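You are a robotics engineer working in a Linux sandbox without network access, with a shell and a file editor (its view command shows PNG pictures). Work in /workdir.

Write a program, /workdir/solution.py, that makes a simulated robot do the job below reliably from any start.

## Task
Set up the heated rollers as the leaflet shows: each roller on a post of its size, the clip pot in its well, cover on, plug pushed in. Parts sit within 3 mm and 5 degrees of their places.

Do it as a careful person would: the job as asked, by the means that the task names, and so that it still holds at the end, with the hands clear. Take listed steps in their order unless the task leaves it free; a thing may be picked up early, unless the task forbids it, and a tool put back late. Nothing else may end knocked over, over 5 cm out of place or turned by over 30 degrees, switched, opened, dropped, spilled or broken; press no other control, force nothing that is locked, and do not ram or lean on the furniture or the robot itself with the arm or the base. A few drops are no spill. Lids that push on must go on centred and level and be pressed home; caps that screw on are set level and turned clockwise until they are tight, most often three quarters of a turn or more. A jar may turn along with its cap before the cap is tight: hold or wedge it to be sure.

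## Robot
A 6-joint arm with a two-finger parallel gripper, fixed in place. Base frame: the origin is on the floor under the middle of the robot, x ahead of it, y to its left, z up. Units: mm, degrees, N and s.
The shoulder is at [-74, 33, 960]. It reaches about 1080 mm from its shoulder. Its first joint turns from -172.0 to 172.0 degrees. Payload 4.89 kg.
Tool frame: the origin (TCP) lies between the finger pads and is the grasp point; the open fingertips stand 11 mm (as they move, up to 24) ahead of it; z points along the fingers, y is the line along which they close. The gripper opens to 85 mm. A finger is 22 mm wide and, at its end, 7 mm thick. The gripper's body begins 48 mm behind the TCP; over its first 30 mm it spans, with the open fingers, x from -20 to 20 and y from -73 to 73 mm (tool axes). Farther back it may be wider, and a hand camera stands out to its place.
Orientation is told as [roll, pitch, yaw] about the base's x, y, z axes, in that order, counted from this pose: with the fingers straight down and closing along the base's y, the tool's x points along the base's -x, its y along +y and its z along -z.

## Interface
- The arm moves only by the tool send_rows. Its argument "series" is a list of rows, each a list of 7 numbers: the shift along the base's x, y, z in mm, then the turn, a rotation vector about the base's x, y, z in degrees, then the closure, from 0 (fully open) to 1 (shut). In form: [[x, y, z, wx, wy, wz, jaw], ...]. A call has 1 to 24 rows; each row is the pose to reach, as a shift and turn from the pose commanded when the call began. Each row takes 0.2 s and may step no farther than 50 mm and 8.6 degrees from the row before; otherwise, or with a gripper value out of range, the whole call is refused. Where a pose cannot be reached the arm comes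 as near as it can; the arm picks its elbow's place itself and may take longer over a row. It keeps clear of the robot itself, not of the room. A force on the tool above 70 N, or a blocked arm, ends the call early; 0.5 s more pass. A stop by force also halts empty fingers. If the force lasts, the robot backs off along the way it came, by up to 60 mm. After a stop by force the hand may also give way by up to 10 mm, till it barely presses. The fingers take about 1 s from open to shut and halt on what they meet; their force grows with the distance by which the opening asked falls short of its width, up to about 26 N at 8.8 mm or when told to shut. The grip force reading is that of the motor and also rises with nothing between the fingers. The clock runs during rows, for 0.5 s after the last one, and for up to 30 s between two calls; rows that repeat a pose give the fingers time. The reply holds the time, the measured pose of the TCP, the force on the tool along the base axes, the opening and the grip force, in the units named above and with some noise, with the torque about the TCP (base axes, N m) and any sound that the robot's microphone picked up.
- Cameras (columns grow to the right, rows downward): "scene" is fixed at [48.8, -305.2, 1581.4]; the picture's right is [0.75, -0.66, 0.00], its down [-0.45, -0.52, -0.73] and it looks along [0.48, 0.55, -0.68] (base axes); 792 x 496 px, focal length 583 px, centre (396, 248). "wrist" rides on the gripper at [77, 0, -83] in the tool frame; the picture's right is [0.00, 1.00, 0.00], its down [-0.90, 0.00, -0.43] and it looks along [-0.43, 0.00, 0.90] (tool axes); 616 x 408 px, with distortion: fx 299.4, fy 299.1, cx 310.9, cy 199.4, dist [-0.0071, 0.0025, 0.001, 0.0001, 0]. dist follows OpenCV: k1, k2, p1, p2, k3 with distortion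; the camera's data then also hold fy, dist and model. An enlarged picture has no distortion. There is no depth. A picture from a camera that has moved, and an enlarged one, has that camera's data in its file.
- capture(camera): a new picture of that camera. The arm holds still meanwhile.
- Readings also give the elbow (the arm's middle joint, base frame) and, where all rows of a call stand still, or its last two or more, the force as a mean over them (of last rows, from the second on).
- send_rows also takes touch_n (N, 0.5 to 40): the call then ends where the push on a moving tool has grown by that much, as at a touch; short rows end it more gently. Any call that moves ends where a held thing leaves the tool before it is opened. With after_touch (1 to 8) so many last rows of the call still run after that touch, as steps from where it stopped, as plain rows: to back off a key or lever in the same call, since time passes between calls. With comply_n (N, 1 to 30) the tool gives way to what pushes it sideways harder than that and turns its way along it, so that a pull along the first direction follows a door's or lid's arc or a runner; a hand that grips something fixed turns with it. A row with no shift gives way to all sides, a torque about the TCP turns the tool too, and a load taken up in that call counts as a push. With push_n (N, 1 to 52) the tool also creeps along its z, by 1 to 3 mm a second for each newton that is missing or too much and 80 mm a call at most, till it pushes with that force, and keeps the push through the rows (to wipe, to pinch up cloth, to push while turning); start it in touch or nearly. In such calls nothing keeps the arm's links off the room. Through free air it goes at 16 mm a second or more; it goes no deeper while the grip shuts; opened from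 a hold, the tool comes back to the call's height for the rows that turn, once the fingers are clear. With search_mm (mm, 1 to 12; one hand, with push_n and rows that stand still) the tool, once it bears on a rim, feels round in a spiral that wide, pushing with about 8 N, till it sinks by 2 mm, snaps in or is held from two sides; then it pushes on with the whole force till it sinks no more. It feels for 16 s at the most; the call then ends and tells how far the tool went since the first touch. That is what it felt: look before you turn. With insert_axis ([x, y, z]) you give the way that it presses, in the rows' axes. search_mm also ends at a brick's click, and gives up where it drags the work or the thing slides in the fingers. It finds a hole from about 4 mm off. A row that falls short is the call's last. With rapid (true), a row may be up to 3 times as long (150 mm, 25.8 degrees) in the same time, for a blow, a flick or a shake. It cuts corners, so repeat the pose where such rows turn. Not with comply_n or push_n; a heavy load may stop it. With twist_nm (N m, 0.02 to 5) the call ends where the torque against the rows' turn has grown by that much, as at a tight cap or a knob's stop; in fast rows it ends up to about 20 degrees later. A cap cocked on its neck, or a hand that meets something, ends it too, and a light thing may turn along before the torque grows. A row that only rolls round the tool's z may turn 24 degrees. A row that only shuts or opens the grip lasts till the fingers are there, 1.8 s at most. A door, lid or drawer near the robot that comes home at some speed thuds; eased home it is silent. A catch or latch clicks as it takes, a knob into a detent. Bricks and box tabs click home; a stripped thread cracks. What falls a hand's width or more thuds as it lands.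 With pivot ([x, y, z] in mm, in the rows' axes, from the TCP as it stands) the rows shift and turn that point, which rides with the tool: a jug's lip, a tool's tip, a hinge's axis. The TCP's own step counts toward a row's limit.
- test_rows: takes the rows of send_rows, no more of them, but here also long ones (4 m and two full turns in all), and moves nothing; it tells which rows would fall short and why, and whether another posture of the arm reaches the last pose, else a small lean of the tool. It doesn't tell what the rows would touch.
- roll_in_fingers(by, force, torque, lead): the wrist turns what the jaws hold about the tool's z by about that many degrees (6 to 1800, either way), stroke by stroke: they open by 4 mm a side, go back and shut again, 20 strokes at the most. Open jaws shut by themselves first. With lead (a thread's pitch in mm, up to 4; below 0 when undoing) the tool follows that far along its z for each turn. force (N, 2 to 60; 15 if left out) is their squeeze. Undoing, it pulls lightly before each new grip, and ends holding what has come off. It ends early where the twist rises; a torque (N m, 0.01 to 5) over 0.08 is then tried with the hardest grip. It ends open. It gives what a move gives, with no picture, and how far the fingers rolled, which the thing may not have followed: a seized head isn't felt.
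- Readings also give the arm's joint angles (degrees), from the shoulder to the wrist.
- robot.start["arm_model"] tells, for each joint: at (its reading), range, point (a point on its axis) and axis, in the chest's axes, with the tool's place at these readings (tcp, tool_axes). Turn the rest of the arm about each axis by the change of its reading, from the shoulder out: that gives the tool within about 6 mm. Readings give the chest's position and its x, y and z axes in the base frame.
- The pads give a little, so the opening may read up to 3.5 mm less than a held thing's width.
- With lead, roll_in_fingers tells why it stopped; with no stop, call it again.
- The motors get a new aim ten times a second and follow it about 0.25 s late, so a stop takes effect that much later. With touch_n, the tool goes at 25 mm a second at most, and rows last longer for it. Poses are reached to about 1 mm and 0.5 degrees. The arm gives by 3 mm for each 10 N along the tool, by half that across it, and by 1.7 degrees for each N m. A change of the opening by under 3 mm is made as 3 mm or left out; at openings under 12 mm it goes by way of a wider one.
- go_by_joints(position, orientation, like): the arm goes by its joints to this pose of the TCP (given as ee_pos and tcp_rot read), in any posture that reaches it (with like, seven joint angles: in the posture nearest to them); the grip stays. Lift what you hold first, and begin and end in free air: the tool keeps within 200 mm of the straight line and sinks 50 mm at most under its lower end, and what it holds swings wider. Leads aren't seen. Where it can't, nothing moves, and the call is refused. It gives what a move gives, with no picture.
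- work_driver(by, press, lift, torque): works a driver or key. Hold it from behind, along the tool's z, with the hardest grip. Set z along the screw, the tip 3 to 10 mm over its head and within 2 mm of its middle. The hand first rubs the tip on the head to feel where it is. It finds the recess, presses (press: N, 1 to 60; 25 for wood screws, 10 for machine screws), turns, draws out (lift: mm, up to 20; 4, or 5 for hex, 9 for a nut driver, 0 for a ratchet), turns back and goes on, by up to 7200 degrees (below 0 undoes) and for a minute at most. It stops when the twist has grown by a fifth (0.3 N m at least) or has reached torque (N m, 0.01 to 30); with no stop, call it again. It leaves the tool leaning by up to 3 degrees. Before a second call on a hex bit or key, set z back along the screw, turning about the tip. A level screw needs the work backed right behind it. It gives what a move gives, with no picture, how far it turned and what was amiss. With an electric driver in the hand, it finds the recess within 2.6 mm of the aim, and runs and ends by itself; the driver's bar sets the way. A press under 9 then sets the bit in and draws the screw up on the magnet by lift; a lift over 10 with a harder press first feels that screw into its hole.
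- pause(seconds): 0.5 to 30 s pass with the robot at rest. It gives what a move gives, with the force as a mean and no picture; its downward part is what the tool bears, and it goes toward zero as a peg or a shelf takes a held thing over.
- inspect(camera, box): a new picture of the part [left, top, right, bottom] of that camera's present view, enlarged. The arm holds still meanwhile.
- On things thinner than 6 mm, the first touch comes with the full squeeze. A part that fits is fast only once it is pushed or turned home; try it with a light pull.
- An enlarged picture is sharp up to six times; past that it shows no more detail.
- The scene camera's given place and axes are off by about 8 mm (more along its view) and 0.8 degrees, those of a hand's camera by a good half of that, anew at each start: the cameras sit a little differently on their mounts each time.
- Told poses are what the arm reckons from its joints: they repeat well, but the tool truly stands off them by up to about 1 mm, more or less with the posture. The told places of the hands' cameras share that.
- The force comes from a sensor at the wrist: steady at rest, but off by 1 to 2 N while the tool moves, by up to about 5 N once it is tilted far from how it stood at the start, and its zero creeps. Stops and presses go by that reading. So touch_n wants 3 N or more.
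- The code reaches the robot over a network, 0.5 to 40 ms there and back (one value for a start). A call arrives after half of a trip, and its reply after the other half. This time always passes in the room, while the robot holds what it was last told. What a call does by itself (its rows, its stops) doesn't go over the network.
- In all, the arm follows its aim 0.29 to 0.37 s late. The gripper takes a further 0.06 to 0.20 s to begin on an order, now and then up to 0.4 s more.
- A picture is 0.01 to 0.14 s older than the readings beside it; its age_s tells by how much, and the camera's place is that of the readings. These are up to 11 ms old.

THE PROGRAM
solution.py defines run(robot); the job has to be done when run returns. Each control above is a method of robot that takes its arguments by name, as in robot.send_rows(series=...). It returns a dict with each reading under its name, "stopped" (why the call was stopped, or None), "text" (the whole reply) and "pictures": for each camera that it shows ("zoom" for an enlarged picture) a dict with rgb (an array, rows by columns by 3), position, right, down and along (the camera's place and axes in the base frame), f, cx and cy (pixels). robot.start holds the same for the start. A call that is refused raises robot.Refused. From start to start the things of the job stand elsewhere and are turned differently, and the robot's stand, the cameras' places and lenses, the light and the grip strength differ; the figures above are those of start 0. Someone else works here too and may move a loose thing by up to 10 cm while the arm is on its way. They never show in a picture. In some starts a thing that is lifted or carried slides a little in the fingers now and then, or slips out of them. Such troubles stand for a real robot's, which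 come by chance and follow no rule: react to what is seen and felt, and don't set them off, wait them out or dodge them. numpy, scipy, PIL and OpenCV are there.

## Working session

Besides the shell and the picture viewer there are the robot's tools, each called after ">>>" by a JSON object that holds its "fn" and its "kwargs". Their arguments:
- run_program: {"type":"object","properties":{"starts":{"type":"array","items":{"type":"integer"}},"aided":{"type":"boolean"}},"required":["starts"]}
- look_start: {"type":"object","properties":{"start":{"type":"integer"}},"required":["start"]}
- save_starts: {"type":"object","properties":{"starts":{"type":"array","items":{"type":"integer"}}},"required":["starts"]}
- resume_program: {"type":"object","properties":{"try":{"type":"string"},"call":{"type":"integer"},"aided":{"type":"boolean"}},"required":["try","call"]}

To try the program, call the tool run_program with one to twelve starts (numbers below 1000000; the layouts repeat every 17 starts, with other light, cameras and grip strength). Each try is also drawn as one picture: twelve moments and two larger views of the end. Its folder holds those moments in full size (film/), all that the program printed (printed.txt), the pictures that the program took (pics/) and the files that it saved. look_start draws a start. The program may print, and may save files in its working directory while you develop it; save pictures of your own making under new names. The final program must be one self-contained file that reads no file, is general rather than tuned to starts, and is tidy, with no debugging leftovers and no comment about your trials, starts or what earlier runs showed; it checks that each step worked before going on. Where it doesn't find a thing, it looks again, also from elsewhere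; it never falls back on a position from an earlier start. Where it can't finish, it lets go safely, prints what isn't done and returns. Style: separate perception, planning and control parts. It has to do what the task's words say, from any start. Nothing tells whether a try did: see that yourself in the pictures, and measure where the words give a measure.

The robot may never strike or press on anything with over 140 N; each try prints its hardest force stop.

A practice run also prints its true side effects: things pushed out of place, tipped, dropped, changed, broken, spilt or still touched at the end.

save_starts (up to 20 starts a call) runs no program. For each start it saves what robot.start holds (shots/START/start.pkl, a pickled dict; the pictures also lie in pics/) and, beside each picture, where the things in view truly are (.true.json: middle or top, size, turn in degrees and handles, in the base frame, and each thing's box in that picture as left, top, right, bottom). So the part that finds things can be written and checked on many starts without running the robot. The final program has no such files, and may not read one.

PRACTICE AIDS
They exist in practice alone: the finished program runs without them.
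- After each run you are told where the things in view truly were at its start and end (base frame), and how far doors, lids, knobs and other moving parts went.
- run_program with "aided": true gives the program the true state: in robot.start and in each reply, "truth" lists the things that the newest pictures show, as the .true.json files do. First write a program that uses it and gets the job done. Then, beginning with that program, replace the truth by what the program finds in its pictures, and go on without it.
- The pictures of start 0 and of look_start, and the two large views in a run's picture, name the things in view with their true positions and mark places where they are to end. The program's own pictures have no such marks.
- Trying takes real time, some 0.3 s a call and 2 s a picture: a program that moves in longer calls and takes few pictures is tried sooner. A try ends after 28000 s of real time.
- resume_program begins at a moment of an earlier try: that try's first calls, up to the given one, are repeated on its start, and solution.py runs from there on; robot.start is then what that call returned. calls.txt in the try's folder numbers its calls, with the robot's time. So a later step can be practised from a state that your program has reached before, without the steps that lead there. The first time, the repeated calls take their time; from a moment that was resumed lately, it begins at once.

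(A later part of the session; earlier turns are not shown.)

View /workdir/runs/027_start1035/film.png

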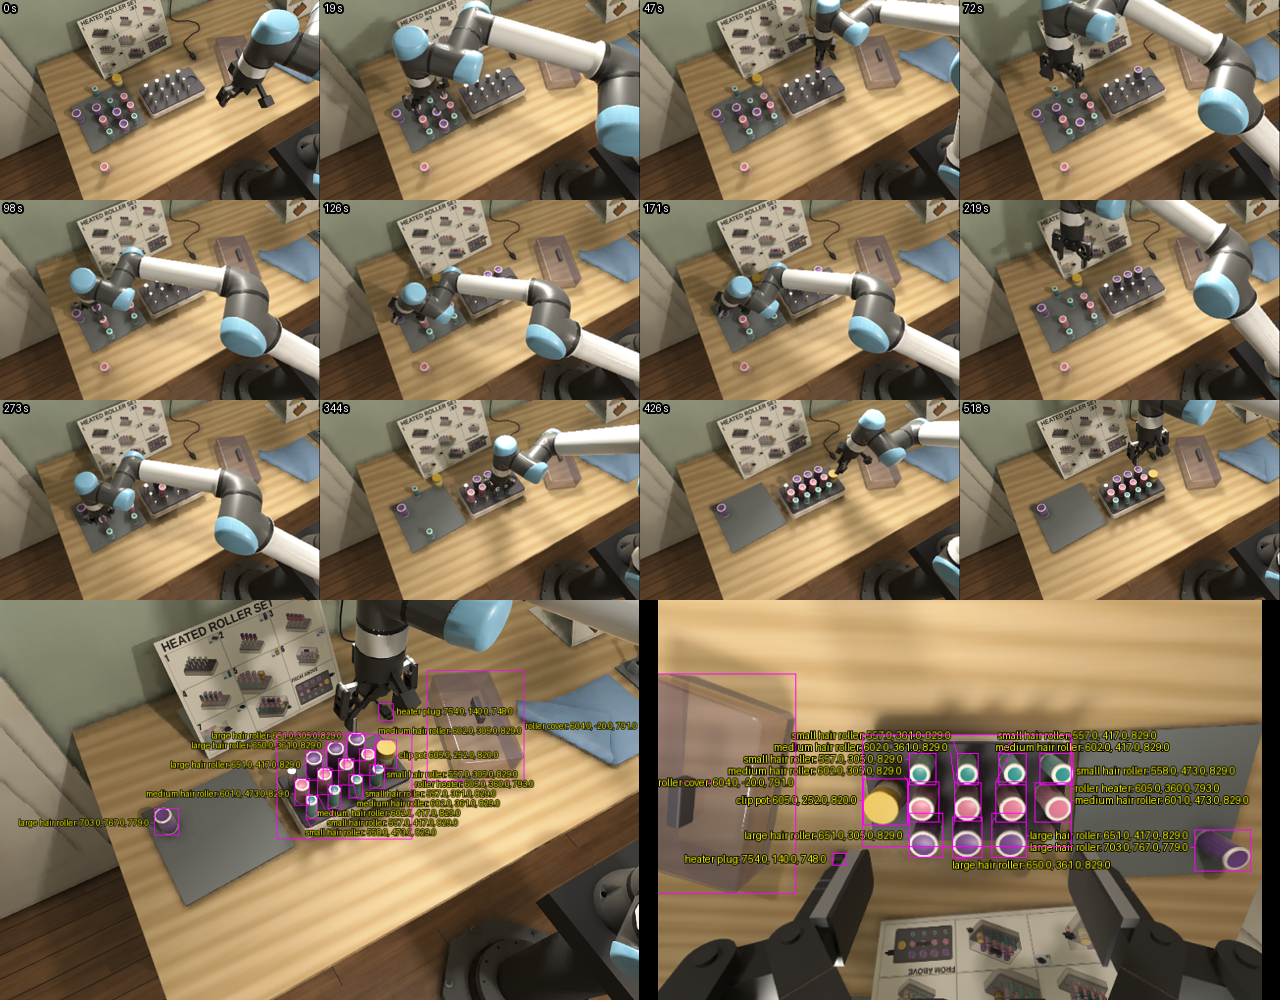

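```bash
cd /workdir && ls runs/027_start1035/pics | head -60; ls runs/027_start1035/pics | wc -l; ls dev; cat dev/mkdev.sh
```

```text
000_scene.json
000_scene.png
000_wrist.json
000_wrist.png
001_scene.json
001_scene.png
003_wrist.json
003_wrist.png
006_wrist.json
006_wrist.png
010_wrist.json
010_wrist.png
012_wrist.json
012_wrist.png
015_wrist.json
015_wrist.png
017_wrist.json
017_wrist.png
021_wrist.json
021_wrist.png
025_wrist.json
025_wrist.png
033_wrist.json
033_wrist.png
039_wrist.json
039_wrist.png
041_wrist.json
041_wrist.png
045_wrist.json
045_wrist.png
048_wrist.json
048_wrist.png
050_wrist.json
050_wrist.png
053_wrist.json
053_wrist.png
056_wrist.json
056_wrist.png
063_wrist.json
063_wrist.png
069_wrist.json
069_wrist.png
071_wrist.json
071_wrist.png
079_wrist.json
079_wrist.png
085_wrist.json
085_wrist.png
088_wrist.json
088_wrist.png
100_wrist.json
100_wrist.png
112_wrist.json
112_wrist.png
126_wrist.json
126_wrist.png
129_wrist.json
129_wrist.png
131_wrist.json
131_wrist.png
200
build.sh
cal.pkl
cal0.pkl
col.pkl
common.py
dig.py
e1.py
e2.py
e3.py
e30.py
e31.py
e32.py
e33.py
e34.py
ed.py
m1.py
m2.py
m3.py
mkdev.sh
mkfault.sh
mkres.py
mkx3.sh
p0.npy
p1.py
p2.py
p3.py
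p4.py
p5.py
scenes.pkl
scenes.py
sh.py
show.py
sol.py
t1.py
t10.py
t11.py
t12.py
t2.py
t20.py
t21.py
t22.py
t23.py
t24.py
t25.py
t26.py
t27.py
t28.py
t29.py
t3.py
t30.py
t31.py
t32.py
t4.py
t5.py
t6.py
t7.py
t8.py
t9.py
t_cal.py
t_cam.py
t_col.py
t_cord.py
t_crop.py
t_fin.py
t_fin2.py
t_fin3.py
t_geo.py
t_geo2.py
t_geo3.py
t_ik.py
t_lay.py
t_leaf.py
t_m.py
t_p2.py
t_parts.py
t_plan.py
t_res.py
t_scene.py
t_things.py
t_v.py
vlib.py
x1.py
x2.py
x3.py
xlib.py
z_debug.py
z_fault.py
cd /workdir; cat src/*.py dev/z_debug.py > solution.py; python3 -c "import ast;ast.parse(open('solution.py').read())"
```

```bash
cd /workdir && cat src/c3_parts.py src/e1_scene.py
```

```text
def part_outline(kind, view, pose):
    """The edges of a roller or the pot that this view can see."""
    eye, radius, half = carry(inverse(pose), view.eye), kind.radius, kind.length / 2
    tint, blue = np.array(kind.tint), Z
    rim_rise = -tint if kind is POT else -blue
    spokes = ring(1.0, 0.0, 32)
    around = np.cross(Z, spokes)
    facing = spokes @ eye - radius
    near = facing > 0.12 * np.linalg.norm(eye)
    pieces = []

    def arc(keep, height, outward, rise, inset=0.0):
        pieces.append(Outline.of(spokes * (radius - inset) + Z * height, around, outward,
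                                 rise).only(keep))

    for end in (1, -1):
        if end * eye[2] > half:
            arc(facing < 0, end * (half - 0.8), spokes, rim_rise)
        else:
            arc(near, end * (half - 0.8), end * Z, rim_rise)
        if kind is POT:
            arc(near, LABEL[end > 0], end * Z, -blue)
        else:
            arc(near, end * (half - RING_WIDTH), end * Z, BRIGHTER)
    if kind is not POT and eye[2] - half > 0.25 * np.linalg.norm(eye):
        arc(slice(None), half, spokes, BRIGHTER, RING_WIDTH)
    away = math.hypot(*eye[:2])
    if away > 1.5 * radius:
        spans = ((-half + 3, LABEL[0] - 2), (LABEL[1] + 2, half - 3)) if kind is POT else (
            (-half + 7, -3), (3, half - 7))
        for side, (low, high) in itertools.product((1, -1), spans):
            out = turn(Z * side * math.degrees(math.acos(radius / away))) @ (eye * (1, 1, 0)) / away
            foot = out * (radius - 0.3)
            pieces.append(Outline.line(foot + Z * low, foot + Z * high, out, -tint, 5))
    return Outline.join(pieces)


@cache
def coloured_patches(kind):
    """Points spread over the coloured faces of a part, and each one's normal times its area."""
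    radius, half = kind.radius, kind.length / 2
    if kind is POT:
        spans, faces, disc = ((-half, LABEL[0], 1), (LABEL[1], half, 3)), (1, -1), radius
    else:
        spans, faces, disc = ((RING_WIDTH - half, half - RING_WIDTH, 5),), (1,), radius - RING_WIDTH
    points, areas = [], []
    for low, high, count in spans:
        for row in range(count):
            spokes = ring(1.0, 0.0, 12) @ turn(Z * 15 * row)
            points.append(spokes * radius + Z * (low + (row + 0.5) * (high - low) / count))
            areas.append(spokes * 2 * np.pi * radius / 12 * (high - low) / count)
    for end in faces:
        face = np.concatenate([ring(0.35 * disc, end * half, 3), ring(0.8 * disc, end * half, 9)])
        points.append(face)
        areas.append(np.tile(Z * end * np.pi * disc ** 2 / len(face), (len(face), 1)))
    return np.concatenate(points), np.concatenate(areas)


class Evidence:
    """What some views say for and against a part of one kind being at a place.

    Its colour speaks for it, the bare room against it; other parts and the fingers may hide it.
    """

    def __init__(self, kind, views, others=()):
        self.kind, self.views = kind, views
        self.unknown = [np.maximum(1 - view.clear, sum(
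            view.colours[other] for other in KINDS if other is not kind)) for view in views]
        for part in others:
            self.set_aside(part)

    def set_aside(self, part):
        self.unknown = [np.maximum(unknown, view.covered_by([part.solid], 1.0))
                        for view, unknown in zip(self.views, self.unknown)]

    def layers(self, near, blur):
        """For each view, how far each pixel speaks for and against; blurred by so many mm."""
        layers = []
        for view, unknown in zip(self.views, self.unknown):
            colour, counts = view.colours[self.kind], np.clip(1 - unknown, 0, 1)
            bare = (1 - colour) * (1 - view.glare(self.kind))
            layer = np.dstack([colour * counts, bare * counts]).astype(np.float32)
            sigma = float(np.clip(blur * view.scale(near), 0.5, 12))
            layers.append(cv2.GaussianBlur(layer, (0, 0), sigma))
        return layers

    def weigh(self, centres, axes, layers):
        """For each pose, the area (mm²) that speaks for it and the area that speaks against."""
        points, areas = coloured_patches(self.kind)
        glancing = 0.3 * np.linalg.norm(areas, axis=1)  # seen so flat, a face may lose its colour
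        side = unit(np.cross(axes, (0.6, 0.79, 0.1)))
        rotations = np.stack([side, np.cross(axes, side), axes], 1)
        points, areas = points @ rotations + centres[:, None], areas @ rotations
        pro, contra = np.zeros((2, len(centres)))
        for view, layer in zip(self.views, layers):
            shown = (areas * unit(view.eye - centres)[:, None]).sum(2)
            votes = view.sample(layer, view.project(points))
            pro += (votes[..., 0] * np.maximum(shown, 0)).sum(1)
            contra += (votes[..., 1] * np.maximum(shown - glancing, 0)).sum(1)
        return pro, contra

    def judge(self, pose):
        centre, axis = pose[:3, 3], pose[:3, 2]
        pro, contra = self.weigh(centre[None], axis[None], self.layers(centre, 0.5))
        return float(pro[0]), float(contra[0])

    def match(self, near, spread, floor=-np.inf, axis=None, sway=0.25):
        """The pose about this place that the colours speak for most."""
        random = np.random.default_rng(0)
        axes = unit(random.normal(size=(240, 3))) if axis is None else np.tile(axis, (40, 1))
        if axis is None:
            axes[:60, 2] = 0
            axes = unit(axes * np.where(axes[:, 2:] < 0, -1, 1))
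        centres = np.tile(near, (len(axes), 1))
        for blur, rounds in ((3.0, 6), (1.2, 8)):
            layers = self.layers(near, blur)
            for _ in range(rounds):
                copies = max(2, 240 // len(axes))
                fresh = np.repeat(np.arange(copies) > 0, len(axes))[:, None]
                centres, axes = np.tile(centres, (copies, 1)), np.tile(axes, (copies, 1))
                centres = centres + fresh * random.normal(size=centres.shape) * spread
                axes = unit(axes + fresh * random.normal(size=axes.shape) * sway)
                centres[:, 2] = np.maximum(centres[:, 2], floor + depth_below(self.kind, axes))
                pro, contra = self.weigh(centres, axes, layers)
                order = np.argsort(1.3 * contra - pro)[:max(8, len(axes) // 8)]
                centres, axes = centres[order], axes[order]
                spread, sway = spread * 0.8, sway * 0.82
        return axis_frame(centres[0], axes[0])

    def likely_places(self, points):
        """How much of the colour lies about each point in the views that see it."""
        total, count = np.zeros(len(points)), np.zeros(len(points))
        for view, unknown in zip(self.views, self.unknown):
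            colour = (view.colours[self.kind] * np.clip(1 - unknown, 0, 1)).astype(np.float32)
            blur = 0.5 * self.kind.radius * view.focal[0] / np.linalg.norm(
                points - view.eye, axis=1).min().clip(250)
            pixels = view.project(points)
            seen = view.sample(view.clear, pixels)
            about = view.sample(cv2.GaussianBlur(colour, (0, 0), blur), pixels)
            total += seen * np.log(about + 0.03)
            count += seen
        return np.where(count > 1.5, np.exp(total / np.maximum(count, 1)), 0)


def depth_below(kind, axes):
    """How far a part with this axis reaches down from its middle."""
    upright = np.abs(axes[..., 2]).clip(0, 1)
    return kind.length / 2 * upright + kind.radius * np.sqrt(1 - upright ** 2)


def fit_part(kind, views, pose, leeway=(4, 4, 4, 8, 8, 0), reaches=(3, 2, 1.5)):
    pose, share = fit_outline(views, partial(part_outline, kind), pose, leeway, reaches)
    return Part(kind, pose, share)


def label_vote(view, pose):
    """Above zero if the pot's label reads upright: its tall line lies just below its middle."""
    eye = carry(inverse(pose), view.eye)
    spokes = ring(1.0, 0.0, 280)
    spokes = spokes[spokes @ unit(eye) > 0.45]
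    if len(spokes) == 0:
        return 0.0
    rows = np.linspace(-10, 10, 41)
    points = carry(pose, POT.radius * spokes + (rows + np.mean(LABEL))[:, None, None] * Z)
    light = view.sample(view.image, view.project(points))[..., 1]
    ink = np.clip(0.92 - light / np.maximum(np.percentile(light, 85, axis=0), 1), 0, 0.5)
    ink *= view.sees(points).all(0)
    return float(-5 * ink.sum(1) @ (np.sign(rows) * (np.abs(rows) < 3.4)))


def top_vote(kind, views, pose):
    """Above zero if the part is the way round that the pose says.

    A roller's top is coloured, or in a glare as bright as its rim; its bottom has a dark hole.
    """
    if kind is POT:
        return sum(label_vote(view, pose) for view in views) + 400 * pose[2, 2]
    vote, disc = 0.0, kind.radius - RING_WIDTH
    for view, end in itertools.product(views, (1, -1)):
        height = end * kind.length / 2
        face = carry(pose, np.concatenate([ring(share * disc, height, 6)
                                           for share in (0.25, 0.55)]))
        shown = end * pose[:3, 2] @ unit(view.eye - face[0]) - 0.2
        pixels = view.project(face)
        counts = view.sample(view.clear - sum(
            view.colours[other] for other in KINDS if other is not kind), pixels).clip(0, 1)
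        rim = view.sample(view.hsv[2], view.project(carry(pose, ring(disc + 2, height, 12))))
        bright = ramp(view.sample(view.hsv[2], pixels) / (np.median(rim) + 0.01), 0.8, 0.95)
        like_top = np.maximum(view.sample(view.colours[kind], pixels), 0.7 * bright)
        vote += end * max(shown, 0) * np.mean((2 * like_top - 1) * counts) * 700
    return vote


def resolve_part(kind, views, pose, leeway=(4, 4, 4, 8, 8, 0)):
    """Fits a part, and turns it end for end if its top proves to be at the other end."""
    part = fit_part(kind, views, pose, leeway)
    vote = top_vote(kind, views, part.pose)
    if vote < 0:
        shift = sum(LABEL) if kind is POT else 0.0
        part = fit_part(kind, views, nudged(part.pose, (0, 0, shift, 180, 0, 0)), leeway)
    return replace(part, top_evidence=abs(vote))


def part_near(evidence, place, floor):
    """The part of the evidence's kind about this place, or None. Standing is tried first."""
    def mark_of(part):
        pro, contra = evidence.judge(part.pose)
        good = pro > 2 * contra and pro > 250 and part.score > 0.35
        return part.score * math.sqrt(pro - contra) if good else 0.0

    resolve = partial(resolve_part, evidence.kind, evidence.views)
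    parts = [resolve(evidence.match(place, 8.0, floor, Z, 0.0))]
    marks = [1.1 * mark_of(parts[0])]
    if not (marks[0] and parts[0].tilt < 3 and parts[0].score > 0.62):
        free = evidence.match(place, 8.0, floor)
        for pose in (free, evidence.match(free[:3, 3], 4.0, floor, -free[:3, 2], 0.2)):
            parts.append(resolve(pose))
            marks.append(mark_of(parts[-1]))
    return parts[np.argmax(marks)] if max(marks) else None


def find_parts(kind, views, count, known, zone, floor):
    """Up to so many parts of the kind about the points of the zone, besides the known parts."""
    evidence = Evidence(kind, views, [part for part in known if part.kind is kind])
    found, open_places = [], np.ones(len(zone), bool)
    likely = evidence.likely_places(zone)
    for _ in range(count + 5):
        for part in (*known, *found):
            open_places &= part.solid.distance(zone) > 4
        best = np.argmax(likely * open_places)
        if len(found) == count or likely[best] * open_places[best] < 0.14:
            break
        open_places &= np.linalg.norm(zone - zone[best], axis=1) > 24
        part = part_near(evidence, zone[best], floor)
        if part and all(other.solid.distance(part.centre) > 4 for other in (*known, *found)):
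            found.append(part)
            evidence.set_aside(part)
            likely = evidence.likely_places(zone)
    return found


def follow_part(view, part):
    """The part after the small slide and turn on its support that this view shows."""
    leeway = (5, 5, 0, 0, 0, 0 if part.tilt < 1 else 6)
    pose, share = fit_outline([view], partial(part_outline, part.kind), part.pose, leeway,
                              (10, 5, 2.5, 1.5), frame(part.centre))
    return replace(part, pose=pose, score=share)


def verdict_on(part, views, others):
    """True if the views show the part where it is said to be, False if not, None if hidden."""
    alike = [other for other in others if other.kind is part.kind
             and np.linalg.norm(other.centre - part.centre) > part.kind.radius]
    pro, contra = Evidence(part.kind, views, alike).judge(part.pose)
    return None if max(pro, contra) < 120 else pro > 2 * contra


def is_gone(part, view):
    """Whether a view from above shows neither the colour nor the outline of a standing part."""
    points = carry(part.pose, np.concatenate([
        ring(share * part.kind.radius, part.kind.length / 2, 8) for share in (0.25, 0.5)]))
    if not view.sees(points).all():
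        return False
    colour = view.sample(view.colours[part.kind], view.project(points)).mean()
    return colour < 0.2 and fit_part(part.kind, [view], part.pose, (1, 1, 1, 1, 1, 0)).score < 0.35


def stray_colour(view, place, solids):
    """The area (mm²) in the parts' colours about this place that the solids do not explain."""
    about = view.covered_by([Cylinder(frame(place), 60.0, 50.0)], 0.0)
    stray = (sum(view.colours.values()) > 0.7) & (about > view.covered_by(solids, 5.0))
    return cv2.erode(stray.astype(np.uint8), np.ones((5, 5))).sum() / view.scale(place) ** 2


@dataclass(eq=False)
class Scene:
    """What is known of the things on the table."""
    heater: np.ndarray = None
    leaflet: np.ndarray = None
    mat: np.ndarray = None
    loose_cover: np.ndarray = None
    loose_plug: np.ndarray = None
    loose: list = field(default_factory=list)
    taken: list = field(default_factory=list)
    covered: bool = False
    plugged: bool = False

    @property
    def table(self):
        return self.heater[2, 3]

    @property
    def seated(self):
        return [self.part_in(seat) for seat in self.taken]

    @property
    def parts(self):
        return self.loose + self.seated

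    @property
    def cover_seat(self):
        return self.heater @ frame(Z * LEDGE_HEIGHT)

    @property
    def plug_seat(self):
        return self.heater @ level(np.add(INLET, X * PLUG_HALF[0]), 180)

    @property
    def cover_over_heater(self):
        return self.loose_cover is not None and Box(self.heater, (*HEATER_HALF, 300)).distance(
            self.loose_cover[:3, 3]) < 60

    @property
    def filled(self):
        return len(self.taken) == len(SEATS)

    def part_in(self, seat):
        return Part(seat.kind, self.heater @ frame(seat.place))

    def free_seats(self, kind):
        return [seat for seat in SEATS if seat.kind is kind and seat not in self.taken]

    def missing(self, kind):
        return kind.count - sum(part.kind is kind for part in self.parts)

    def on_heater(self, part):
        return bool(np.all(np.abs(carry(inverse(self.heater), part.centre)[:2]) < HEATER_HALF))

    def support(self, point):
        """The height of what lies under this point."""
        for pose, half, height in ((self.heater, HEATER_HALF, DECK_HEIGHT),
                                   (self.mat, np.add(MAT_HALF, 4), MAT_HEIGHT)):
            if pose is not None and np.all(np.abs(carry(inverse(pose), point)[:2]) < half):
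                return self.table + height
        return self.table

    def rested(self, part):
        """The part set exactly on what bears it, if it stands or lies flat there."""
        for axis in (Z * np.sign(part.axis[2]), unit(part.axis * (1, 1, 0))):
            height = self.support(part.centre) + depth_below(part.kind, axis)
            if angle_between(axis, part.axis) < 5 and abs(height - part.centre[2]) < 4.5:
                return replace(part, pose=axis_frame((*part.centre[:2], height), axis))
        return part

    def seat_of(self, part):
        """The free seat in which this part sits, or None."""
        return next((seat for seat in self.free_seats(part.kind) if part.tilt < 6
                     and np.linalg.norm(self.part_in(seat).centre - part.centre) < 4.5), None)

    def add(self, part):
        if seat := self.seat_of(part):
            self.taken.append(seat)
        else:
            self.loose.append(self.rested(part))

    def in_front(self, part, eye):
        """The solids of the other parts that lie nearer to the eye than this one."""
        away = np.linalg.norm(part.centre - eye)
        return [other.solid for other in self.parts
                if np.linalg.norm(other.centre - eye) < away
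                and np.linalg.norm(other.centre - part.centre) > part.kind.radius]

    def backdrop(self):
        """The leaflet with its stand, and the wall; as long as it is not found, more room."""
        width, height = LEAFLET_SIZE
        foot = self.leaflet
        if foot is None:
            foot, width = self.heater @ frame((-40, 205, 0)), width + 200
        sheet = foot @ frame(rotation=turn(-X * LEAFLET_LEAN)) @ frame((0, 50, height / 2))
        return [Box(sheet, (width / 2, 50, height / 2)),
                Box(self.heater @ frame((0, 900, 0)), (2000, 490, 2000))]

    def solids(self, without=None):
        """All that the arm must keep clear of, but for the table and the one part."""
        post = POST_HEIGHT - DECK_HEIGHT
        solids = [Box(self.heater, (*HEATER_HALF, DECK_HEIGHT)), *self.backdrop()]
        solids += [Cylinder(self.heater @ frame(top - Z * post / 2), radius + 2, post)
                   for top, radius in post_tops()]
        solids += [part.solid for part in self.parts if part is not without]
        if self.mat is not None:
            solids.append(Box(self.mat, (*MAT_HALF, MAT_HEIGHT)))
        cover = self.cover_seat if self.covered else self.loose_cover
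        if cover is not None:
            solids += [cover_shell(cover), cover_handle(cover)]
        return solids

    def free_spots(self, part, room):
        """Places on the mat and before the heater with so much room about them, nearest first."""
        spots = carry(self.heater, lattice(range(-120, 121, 60), (-150, -195), (0,)))
        if self.mat is not None:
            spots = np.concatenate([spots, carry(self.mat, lattice(
                span(90, 30), span(90, 30), (MAT_HEIGHT,)))])
        raised = spots[:, None] + Z * 60
        standing = [solid for solid in self.solids(part) if solid.pose is not self.mat]
        free = np.minimum(points_clearance(raised, np.zeros(1), standing, limit=room),
                          points_clearance(raised - Z * 45, np.zeros(1), standing, limit=room))
        away = np.linalg.norm(spots - part.centre, axis=1)
        return [spots[i] for i in np.argsort(away) if free[i] >= room and away[i] > 40][:10]
```

```bash
cd /workdir && cat src/d_arm.py src/e2_grips.py src/e3_planner.py
```

```text
# ======================================================================================
# Planning
# ======================================================================================

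class Kinematics:
    """Closed-form joint angles of the arm, elbow up, for many tool poses at once."""

    LINK_RADIUS = 54.0

    def __init__(self, start):
        model = start["arm_model"]
        points = np.array(model["point"], float)
        side = np.array(model["axis"][1], float)
        flat = points - np.outer((points - points[0]) @ side, side)
        self.origin = np.array(start["chest position"], float) + points[0]
        self.upper_arm = np.linalg.norm(flat[3] - flat[1])
        self.forearm = np.linalg.norm(flat[4] - flat[3])
        self.offset = (points[5] - points[0]) @ side
        tool_z = np.array(model["tool_axes"], float)[2]
        from_wrist = np.array(model["tcp"], float) - points[5]
        self.hand = from_wrist @ tool_z
        self.wrist = np.linalg.norm(from_wrist - self.hand * tool_z)

    def solve(self, poses):
        """Joint angles (n x 6), the margin to the nearest limit, and balls that fill the links."""
        x, z = poses[:, :3, 0], poses[:, :3, 2]
        centre = poses[:, :3, 3] - self.hand * z - self.origin
        radius = np.maximum(np.hypot(centre[:, 0], centre[:, 1]), self.offset + 1)
        swing = np.arctan2(centre[:, 1], centre[:, 0]) - np.arcsin(self.offset / radius)
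        out = np.stack([np.cos(swing), np.sin(swing), 0 * swing], 1)
        side = np.cross(Z, out)
        link = unit(np.cross(z, side))
        knee = centre - self.wrist * link - self.offset * side
        ahead, up = (knee * out).sum(1), knee[:, 2]
        a, b = self.upper_arm, self.forearm
        elbow = np.arccos(np.clip((ahead ** 2 + up ** 2 - a * a - b * b) / (2 * a * b), -1, 1))
        shoulder = np.arctan2(ahead, up) - np.arctan2(b * np.sin(elbow), a + b * np.cos(elbow))
        link_angle = np.arctan2(link[:, 2], (link * out).sum(1))
        joints = np.degrees(np.stack([
            swing, shoulder, elbow, shoulder + elbow + link_angle,
            np.arccos(np.clip((z * side).sum(1), -1, 1)),
            np.arctan2((np.cross(x, link) * z).sum(1), -(link * x).sum(1))], 1))
        low = np.array([-165, -60, 12, 15, 25, -170])
        high = np.array([165, 105, 150, 215, 155, 170])
        margin = np.minimum(joints - low, high - joints).min(1)
        bend = a * (np.sin(shoulder)[:, None] * out + np.cos(shoulder)[:, None] * Z)
        balls = [bend + (knee - bend) * t + 7 * side for t in (0, 0.2, 0.4, 0.6, 0.8, 1)]
        balls += [knee - 25 * side, knee + 70 * side, knee + self.offset * side,
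                  knee + self.offset * side - 25 * link, centre - 45 * link, centre,
                  centre - 25 * z, centre + 50 * z]
        return joints, margin, np.stack(balls, 1) + self.origin

    def between(self, start, goal, step=15.0, swing=6.0):
        """Poses from start (left out) to goal, turning the way round that the wrist allows."""
        joints = self.solve(np.stack([start, goal]))[0]
        leans = [turn_onto(-Z, pose[:3, 2]) for pose in (start, goal)]
        yaws = [yaw_of(lean.T @ pose[:3, :3] @ POINTING_DOWN)
                for lean, pose in zip(leans, (start, goal))]
        expected = np.diff(joints[:, 0] - joints[:, 5])[0]
        spin = expected + wrap(yaws[1] - yaws[0] - expected)
        lean, other = (turn_vector(lean) @ turn(Z * yaw) for lean, yaw in zip(leans, yaws))
        shift = goal[:3, 3] - start[:3, 3]
        count = max(1, math.ceil(np.linalg.norm(shift) / step),
                    math.ceil((abs(spin) + np.linalg.norm(other - lean)) / swing))
        t = np.arange(1, count + 1)[:, None] / count
        poses = np.tile(np.eye(4), (count, 1, 1))
        poses[:, :3, 3] = start[:3, 3] + t * shift
        poses[:, :3, :3] = (turn((yaws[0] + t * spin) * Z) @ turn(lean + t * (other - lean))
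                            @ POINTING_DOWN)
        return poses


def clearance(poses, balls, solids, floor=None, limit=40.0):
    """For each pose, the least distance (up to limit) from its balls to the solids and floor."""
    points = balls[:, :3] @ poses[:, :3, :3].transpose(0, 2, 1) + poses[:, None, :3, 3]
    return points_clearance(points, balls[:, 3], solids, floor, limit)


def points_clearance(points, radii, solids, floor=None, limit=40.0):
    room = np.full(points.shape[:2], limit)
    radii = np.broadcast_to(radii, room.shape)
    if floor is not None:
        room = np.minimum(room, points[..., 2] - radii - floor)
    low, high = points.min(0), points.max(0)
    for solid in solids:
        centre = solid.pose[:3, 3]
        apart = np.linalg.norm(np.clip(centre, low, high) - centre, axis=1)
        near = np.flatnonzero(apart - radii[0] < solid.extent + limit)
        if len(near):
            room[:, near] = np.minimum(room[:, near],
                                       solid.distance(points[:, near]) - radii[:, near])
    return room.min(1)


@dataclass(eq=False)
class Grip:
    """A way to hold a thing: the tool's pose in the thing's frame, and how little it is liked."""
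    tool: np.ndarray
    width: float
    cost: float = 0.0

    @staticmethod
    def at(tips, pointing, closing, width, cost=0.0):
        """The grip with the fingertips at this point, pointing this way."""
        rotation = np.stack([np.cross(closing, pointing), closing, pointing], 1)
        return Grip(frame(tips - pointing * fingertip_reach(width), rotation), width, cost)

    @property
    def slant(self):
        """The angle between the fingers and the thing's own down."""
        return angle_between(self.tool[:3, 2], -Z)

    @property
    def tips(self):
        return carry(self.tool, Z * fingertip_reach(self.width))

    def turns_into(self, other):
        """Whether pressing the thing's tail on the table gives the other grip, a little deeper."""
        return (self.tool[:3, 1] @ other.tool[:3, 1] > 0 and self.tool[0, 2] < other.tool[0, 2]
                and np.linalg.norm(self.tips - other.tips - Z * 3) < 2.5)


@dataclass(eq=False)
class Handling:
    """How a sort of thing is taken and carried."""
    name: str
    grips: list
    balls: np.ndarray  # that fill it, in its own frame
    outline: callable
    lift: float  # it goes straight up, and comes straight down, by so much
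    approach: float = 70.0  # the open hand comes in and leaves so far along its fingers
    spare: float = 10.0  # the fingers open so much wider than it
    most_turn: float = 360.0
    swing: float = 4.0  # how far it is apt to turn between the fingers


def as_balls(points, radius=0.0):
    return np.column_stack([points, np.full(len(points), radius)])


@cache
def part_handling(kind):
    """A part is gripped across its middle line, from any slant, or else from end to end."""
    body, width = Cylinder(np.eye(4), kind.radius, kind.length), 2 * kind.radius
    line = span(kind.length / 2 - 1, 1.0)[:, None] * Z
    grips = [Grip.at(X * bite, X, side * Z, kind.length, 8.0)
             for side in (1, -1) for bite in (8, 3)]
    for slant, height, bite in itertools.product(range(-165, 166, 15), (17, 8, 0, -8, -17),
                                                 (13, 8, 3)):
        pointing = turn(Y * slant) @ -Z
        grip = Grip.at(Z * height + pointing * bite, pointing, Y, width)
        across, _, deep = (fingertip_reach(width) * Z - carry(inverse(grip.tool), line)).T
        contact = np.sum((np.abs(across) < 10) & (deep > 1.5) & (deep < 35))
        if contact >= 14 and clearance(grip.tool[None], body_balls(width), [body])[0] > 4:
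            grip.cost = 0.2 * abs(contact - 25) + 0.3 * max(0, 8 - bite) + 0.04 * abs(slant)
            grips.append(grip)
    core = np.linspace(-1, 1, 4)[:, None] * Z * (kind.length / 2 - kind.radius)
    balls = np.concatenate([as_balls(core, kind.radius), as_balls(body.corners()[::2])])
    return Handling(kind.name, grips, balls, partial(part_outline, kind), 78.0)


@cache
def cover_handling():
    """The cover is gripped across its handle; slanted grips reach farther."""
    grips = []
    for yaw, slant in itertools.product((0, 180), range(-50, 51, 10)):
        _, closing, pointing = tool_rotation(yaw, slant).T
        level_part = pointing * (1, 1, 0)
        tips = Z * (COVER_HEIGHT + 5.5 + 11 * np.linalg.norm(level_part)) + 8 * level_part
        grips.append(Grip.at(tips, pointing, closing, 2 * HANDLE_HALF[1], 0.1 * abs(slant)))
    points = lattice(*(np.linspace(-half, half, round(half / 14)) for half in COVER_HALF),
                     (0, COVER_HEIGHT))
    return Handling("cover", grips, as_balls(points), cover_outline, 86.0, spare=48.0, swing=0.0)


@cache
def plug_handling():
    """The plug is gripped across its body. It is not turned far, lest its cord wind up."""
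    grips = []
    for yaw, lean, (back, height) in itertools.product(
            (180, 0), (-40, -30, -20, -10, 0, 5, 7.5, 10, 15, 20), ((1.5, 2.5), (1.5, 7), (5, 6))):
        _, closing, pointing = tool_rotation(yaw, lean if yaw else -lean).T
        tips = np.array([-back, 0, height - PLUG_HALF[2] + 11 * abs(pointing[0])])
        cost = 0.05 * abs(lean - 20) + 1.5 * height + (0 if yaw else 2)
        grips.append(Grip.at(tips, pointing, closing, 2 * PLUG_HALF[1], cost))
    points = lattice((-PLUG_HALF[0], 0, PLUG_HALF[0] + NOSE_LENGTH),
                     *((-half, half) for half in PLUG_HALF[1:]))
    return Handling("plug", grips, as_balls(points), plug_outline, 24.0, approach=32.0,
                    spare=14.0, most_turn=180.0)


@dataclass(eq=False)
class Move:
    """A thing taken by a grip from its origin to its target."""
    handling: Handling
    origin: np.ndarray
    grip: Grip
    target: np.ndarray
    cost: float
    home: bool = True  # the target is where it belongs
    part: Part = None
    then: "Move" = None  # goes on from the target in another grip, without letting go

    @property
    def pick(self):
        return self.origin @ self.grip.tool

    @property
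    def place(self):
        return self.target @ self.grip.tool

    @property
    def load(self):
        """Balls that fill the held thing, in the tool's frame."""
        balls = self.handling.balls
        return np.column_stack([carry(inverse(self.grip.tool), balls[:, :3]), balls[:, 3]])

    @property
    def opening(self):
        return min(FULL_OPENING, self.grip.width + self.handling.spare)

    def above(self, pose):
        return shifted(pose, Z * self.handling.lift)

    def behind(self, pose):
        return pose @ frame(-Z * self.handling.approach)

    def drawn_back(self, distance):
        """The tool's pose with the thing so far short of its target along its own x."""
        return self.target @ frame(-X * distance) @ self.grip.tool


LEAST_RUN_UP = 18.0  # the plug comes straight at the inlet for so far
DRAG = 30.0  # it is drawn so far along the table to turn it in the fingers
TIGHT_SPARE = 6.0  # where room is short, the fingers open only so much wider than a part
SPINS = np.stack([level((0, 0, 0), spin) for spin in range(0, 360, 15)])
NO_LOAD = np.zeros((0, 4))


class Planner:
    """Chooses routes, viewpoints, grips and places that are in reach and clear of the scene."""

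    def __init__(self, kinematics, camera, scene):
        self.kinematics, self.camera, self.scene = kinematics, camera, scene
        self.failed_picks = []

    def room(self, poses, balls, solids):
        """For each pose, the least of the hand's room, the links' room and the joints' margin."""
        _, margin, links = self.kinematics.solve(poses)
        radii, floor = np.full(links.shape[1], Kinematics.LINK_RADIUS + 5), self.scene.table
        return np.minimum.reduce([2 * margin, clearance(poses, balls, solids, floor),
                                  points_clearance(links, radii, solids, floor)])

    def wrist_angle(self, poses):
        return self.kinematics.solve(np.reshape(poses, (-1, 4, 4)))[0][:, 5]

    # ---- Routes and viewpoints

    def drawn_in(self, pose, pull, rise):
        inward = unit((self.kinematics.origin - pose[:3, 3]) * (1, 1, 0))
        return shifted(pose, inward * pull + Z * rise)

    def detours(self, start, goal):
        """Lists of waypoints, the shortest first: straight, over the top, round by the base."""
        yield [goal]
        heights = max(start[2, 3], goal[2, 3]) + np.array([0, 40, 90, 160])
        for height in heights:
            yield [shifted(pose, Z * (height - pose[2, 3])) for pose in (start, goal)] + [goal]
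        straight = self.kinematics.between(start, goal, 4.0)
        for height, share, pull in itertools.product(heights, (0.5, 0.15, 0.85), (90, 200)):
            middle = straight[int(share * len(straight))]
            middle = self.drawn_in(middle, pull, height - middle[2, 3])
            yield [middle, goal]
            yield [shifted(start, Z * 40), middle, shifted(goal, Z * 40), goal]
        for pull, rise, *backs in itertools.product((90, 30, 200), (30, 110), (0, 90),
                                                    (0, 90, 160)):
            first, last = (pose @ frame(-Z * back) for pose, back in zip((start, goal), backs))
            height = max(first[2, 3], last[2, 3]) + rise
            over = [self.drawn_in(pose, pull, height - pose[2, 3]) for pose in (first, last)]
            yield [first, *over, last, goal]

    def route(self, start, goal, opening, load=NO_LOAD):
        """Waypoints from start to goal for the hand and what it holds, or None.

        Away from its ends a route should have ample room; a tighter one is the last resort.
        """
        balls, solids = np.concatenate([hand_balls(opening), load]), self.scene.solids()
        ends = self.room(np.stack([start, goal]), balls, solids) - 1.0
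        tight, most_spare = None, 0.0
        for waypoints in self.detours(start, goal):
            legs = [leg for leg in itertools.pairwise([start, *waypoints]) if max(gap(*leg)) > 0.05]
            poses = np.concatenate([start[None],
                                    *(self.kinematics.between(*leg, 12) for leg in legs)])
            room, steps = self.room(poses, balls, solids), (np.arange(len(poses)) - 3).clip(0)
            ample, least = (np.minimum(ends[0] + gain * steps, ends[1] + gain * steps[::-1])
                            .clip(max=cap) for gain, cap in ((1.5, 12), (0.3, 6)))
            if np.all(room >= ample):
                return [waypoint for _, waypoint in legs]
            if np.min(room - least) > most_spare:
                tight, most_spare = [waypoint for _, waypoint in legs], np.min(room - least)
        return tight

    def route_to_view(self, start, target, distance, bearing, slant, opening, load=NO_LOAD):
        """A route to where the camera looks at the target as nearly as may be as asked, or None.

        The bearing is the way from the target to the camera; the slant is told from straight down.
        """
        changes = lattice(span(180, 15), span(40, 8), (1.0, 0.88, 1.12, 1.3))
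        changes = changes[np.argsort(np.abs(changes - (0, 0, 1)) @ (0.5, 1.0, 50.0))]
        pitches = angle_between(self.camera[:3, 2], Z) - slant - changes[:, 1:2]
        poses = np.tile(np.eye(4), (len(changes), 1, 1))
        poses[:, :3, :3] = (turn((bearing + 180 + changes[:, :1]) * Z) @ turn(pitches * Y)
                            @ POINTING_DOWN)
        sight = self.camera[:3, 3] + self.camera[:3, 2] * distance * changes[:, 2:]
        poses[:, :3, 3] = target - np.einsum("nij,nj->ni", poses[:, :3, :3], sight)
        balls, solids = np.concatenate([hand_balls(opening), load]), self.scene.solids()
        for batch in np.array_split(poses, 16):
            high = batch[:, 2, 3] > self.scene.table + 110
            for pose in batch[high & (self.room(batch, balls, solids) > 18)][:3]:
                route = self.route(start, pose, opening, load)
                if route is not None:
                    return route
        return None

    # ---- Taking and putting

    def rate(self, poses, width, handling, solids, need):
        """The cost of closing or opening the fingers at each pose; infinite with too little room.

        The open hand moves along its fingers, the closed hand straight up or down.
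        """
        room = np.where(poses[:, 2, 2] < -0.25, 7.0, -np.inf)
        stages = [(share * handling.approach, 0, width + handling.spare)
                  for share in (0, 1, 0.17, 0.35, 0.6)]
        stages += [(0, share * handling.lift, width) for share in (0, 1, 0.2, 0.45, 0.7)]
        for back, up, opening in stages:
            alive = np.flatnonzero(room >= need)
            if len(alive):
                moved = frame(Z * up) @ poses[alive] @ frame(-Z * back)
                room[alive] = np.minimum(room[alive], self.room(moved, hand_balls(opening), solids))
        tilt = np.degrees(np.arccos(np.clip(-poses[:, 2, 2], -1, 1)))
        stretch = (14 - self.kinematics.solve(poses)[1]).clip(0)
        return np.where(room >= need, 7 - room + 0.03 * tilt + 0.15 * stretch, np.inf)

    def failures_at(self, poses):
        """How many picks have failed at about each of these poses."""
        return sum((np.linalg.norm(poses[:, :3, 3] - failed[:3, 3], axis=1) < 6)
                   & (np.abs(poses[:, :3, 1] @ failed[:3, 1]) > 0.98)
                   & (poses[:, :3, 2] @ failed[:3, 2] > 0.98)
                   for failed in self.failed_picks)

    def best_target(self, start, handling, grip, targets, solids, need):
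        """The target at which a thing in this grip is best put down, and the cost of that."""
        poses = targets @ grip.tool
        turned = np.abs(self.wrist_angle(poses) - self.wrist_angle(start))
        costs = (self.rate(poses, grip.width, handling, solids, need) + 0.012 * turned
                 + np.linspace(0, 1, len(poses)))
        costs[turned > handling.most_turn] = np.inf
        return targets[costs.argmin()], costs.min()

    def best_move(self, start, handling, origins, targets, solids, need, own=()):
        """The best way to take a thing to one of the targets, or None.

        The origins are all the poses that the thing may be said to have, if it is round.
        Its own solids count only where it is taken.
        """
        picks = []
        for width in {grip.width for grip in handling.grips}:
            grips = [grip for grip in handling.grips if grip.width == width]
            poses = np.concatenate([origins @ grip.tool for grip in grips])
            costs = (self.rate(poses, width, handling, [*solids, *own], need)
                     + 0.008 * np.abs(self.wrist_angle(poses) - self.wrist_angle(start))
                     + 4 * self.failures_at(poses))
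            picks += [(row.min() + grip.cost, origins[row.argmin()], grip)
                      for grip, row in zip(grips, costs.reshape(len(grips), -1))]
        best, least = None, np.inf
        for cost, origin, grip in sorted(picks, key=lambda pick: pick[0]):
            if len(targets) and cost + 1 < least:
                target, more = self.best_target(origin @ grip.tool, handling, grip, targets, solids,
                                                need)
                if cost + more < least:
                    best, least = Move(handling, origin, grip, target, cost + more), cost + more
        return best

    def seat_targets(self, kind):
        """The poses of the free seats over which no loose part lies."""
        loose = [part.solid for part in self.scene.loose]
        poses = [self.scene.part_in(seat).pose for seat in self.scene.free_seats(kind)]
        return np.array([pose @ spin for pose in poses if clearance(
            np.stack([pose, shifted(pose, Z * 50)]), part_handling(kind).balls, loose).min() > 1
                         for spin in SPINS])

    def part_move(self, start, part, aim, need):
        """A move that seats the part, stands it on a free spot or lays it there; or None."""
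        kind, handling = part.kind, part_handling(part.kind)
        if aim == "seat":
            most_slant, targets = 20, self.seat_targets(kind)
        elif aim == "stand":
            most_slant, targets = 80, np.array([
                frame(spot + Z * kind.length / 2) @ spin
                for spot in self.scene.free_spots(part, 52) for spin in SPINS])
        else:
            most_slant, targets = 180, np.array([
                axis_frame(spot + Z * kind.radius,
                           turn(Z * swing) @ ((self.kinematics.origin - spot) * (1, 1, 0))) @ spin
                for spot in self.scene.free_spots(part, 66)[:4] for swing in (0, 50, -50)
                for spin in SPINS])
        handling = replace(handling, grips=[g for g in handling.grips if g.slant < most_slant],
                           spare=handling.spare if need >= 1 else TIGHT_SPARE)
        move = self.best_move(start, handling, part.pose @ SPINS, targets, self.scene.solids(part),
                              need)
        return move and replace(move, home=aim == "seat", part=part)

    def next_part_move(self, start, kind, only=None):
        """The next move toward a seat of this kind; what lies in the way is moved first."""
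        loose = self.scene.loose
        wanted = [part for part in loose if part.kind is kind]
        fallen = [part for part in loose if self.scene.on_heater(part)]
        near = [part for part in loose if part not in wanted and any(
            np.linalg.norm(part.centre - other.centre) < 100 for other in fallen + wanted)]
        rounds = [(fallen, 2.0), (fallen, 0.8), (fallen, -1.0), (wanted, 2.0), (wanted, 0.8),
                  (near, 1.0), (fallen + wanted, -2.5)]
        for (parts, need), aim in itertools.product(rounds, ("seat", "stand", "lay")):
            moves = [self.part_move(start, part, aim, need) for part in parts
                     if only in (None, part)
                     and (part.kind is kind if aim == "seat" else part.shuffles < 3)]
            if any(moves):
                return min(filter(None, moves), key=lambda move: move.cost)
        return None

    def cover_move(self, start):
        """If the handle cannot be reached squarely, the closing fingers turn the cover a little."""
        scene, handling = self.scene, cover_handling()
        others = replace(scene, loose_cover=None).solids()
        for twist in (0, 15, -15, 30, -30, 42, -42):
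            origin = nudged(scene.loose_cover, (0, 0, 0, 0, 0, twist))
            if twist == 0 or clearance(origin[None], handling.balls, others)[0] > 5:
                move = self.best_move(start, handling, origin[None], scene.cover_seat @ SPINS[::12],
                                      others, 1.5, [cover_shell(origin)])
                if move:
                    return move
        return None

    def plug_rests(self):
        """Poses of the plug on the table that its cord allows, those before the inlet first."""
        places = np.concatenate([lattice((0,), (0,), (85, 65, 45)),
                                 lattice((0, 45, 90), (-50, -70), (70, 85))])
        return self.scene.heater @ np.array([
            level((INLET[0] + away, INLET[1] + aside, PLUG_HALF[2]), 180 + swing)
            for swing, aside, away in places])

    def has_room(self, poses, grip):
        return self.room(poses, hand_balls(grip.width), self.scene.solids()) > 1.5

    def plug_move(self, start):
        """A move to the inlet. If no grip serves at both ends, the grip is changed on the way."""
        scene, handling, solids = self.scene, plug_handling(), self.scene.solids()
        run_up = nudged(scene.plug_seat, (-LEAST_RUN_UP, 0, 0, 0, 0, 0))
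        fitting = [grip for grip in handling.grips if self.has_room(run_up @ grip.tool[None], grip)]

        def best(grips, origins, target):
            return self.best_move(start, replace(handling, grips=grips), origins, target[None],
                                  solids, 1.5)

        if move := best(fitting, scene.loose_plug[None], scene.plug_seat):
            return move
        moves, rests = [], self.plug_rests()
        drag = frame((-DRAG, 0, handling.lift))
        for final in fitting:
            free = rests[self.has_room(rests @ drag @ final.tool, final)]
            last = best([final], free, scene.plug_seat) if len(free) else None
            for grip in handling.grips:
                if last and grip.turns_into(final):
                    move = best([grip], scene.loose_plug[None], last.pick @ inverse(grip.tool))
                    moves.append(move and replace(move, cost=move.cost + last.cost, then=last))
        return min(filter(None, moves), key=lambda move: move.cost, default=None)

    def touch_down(self, move):
        """A pose near the inlet at which the held plug can be touched to the table."""
        rests = np.concatenate([self.plug_rests(), move.origin[None]])
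        poses = rests @ move.grip.tool
        turned = np.abs(self.wrist_angle(poses) - self.wrist_angle(move.place))
        free = self.has_room(poses, move.grip) & (turned < move.handling.most_turn)
        return rests[np.argmax(np.append(free[:-1], True))]

    def run_up(self, move):
        """The tool's pose from which the plug comes at the inlet: as far back as is in reach."""
        poses = np.stack([move.drawn_back(run) for run in (40, 28, LEAST_RUN_UP)])
        return poses[np.argmax(np.append(self.has_room(poses[:-1], move.grip), True))]

    def way_out(self, start):
        """A pose to which the empty hand can back out from among the things."""
        poses = np.stack([start @ frame(-Z * 70), shifted(start, Z * 70), start @ frame(-Z * 30),
                          start])
        return poses[np.argmax(np.append(self.kinematics.solve(poses)[1][:-1] > 0, True))]
```

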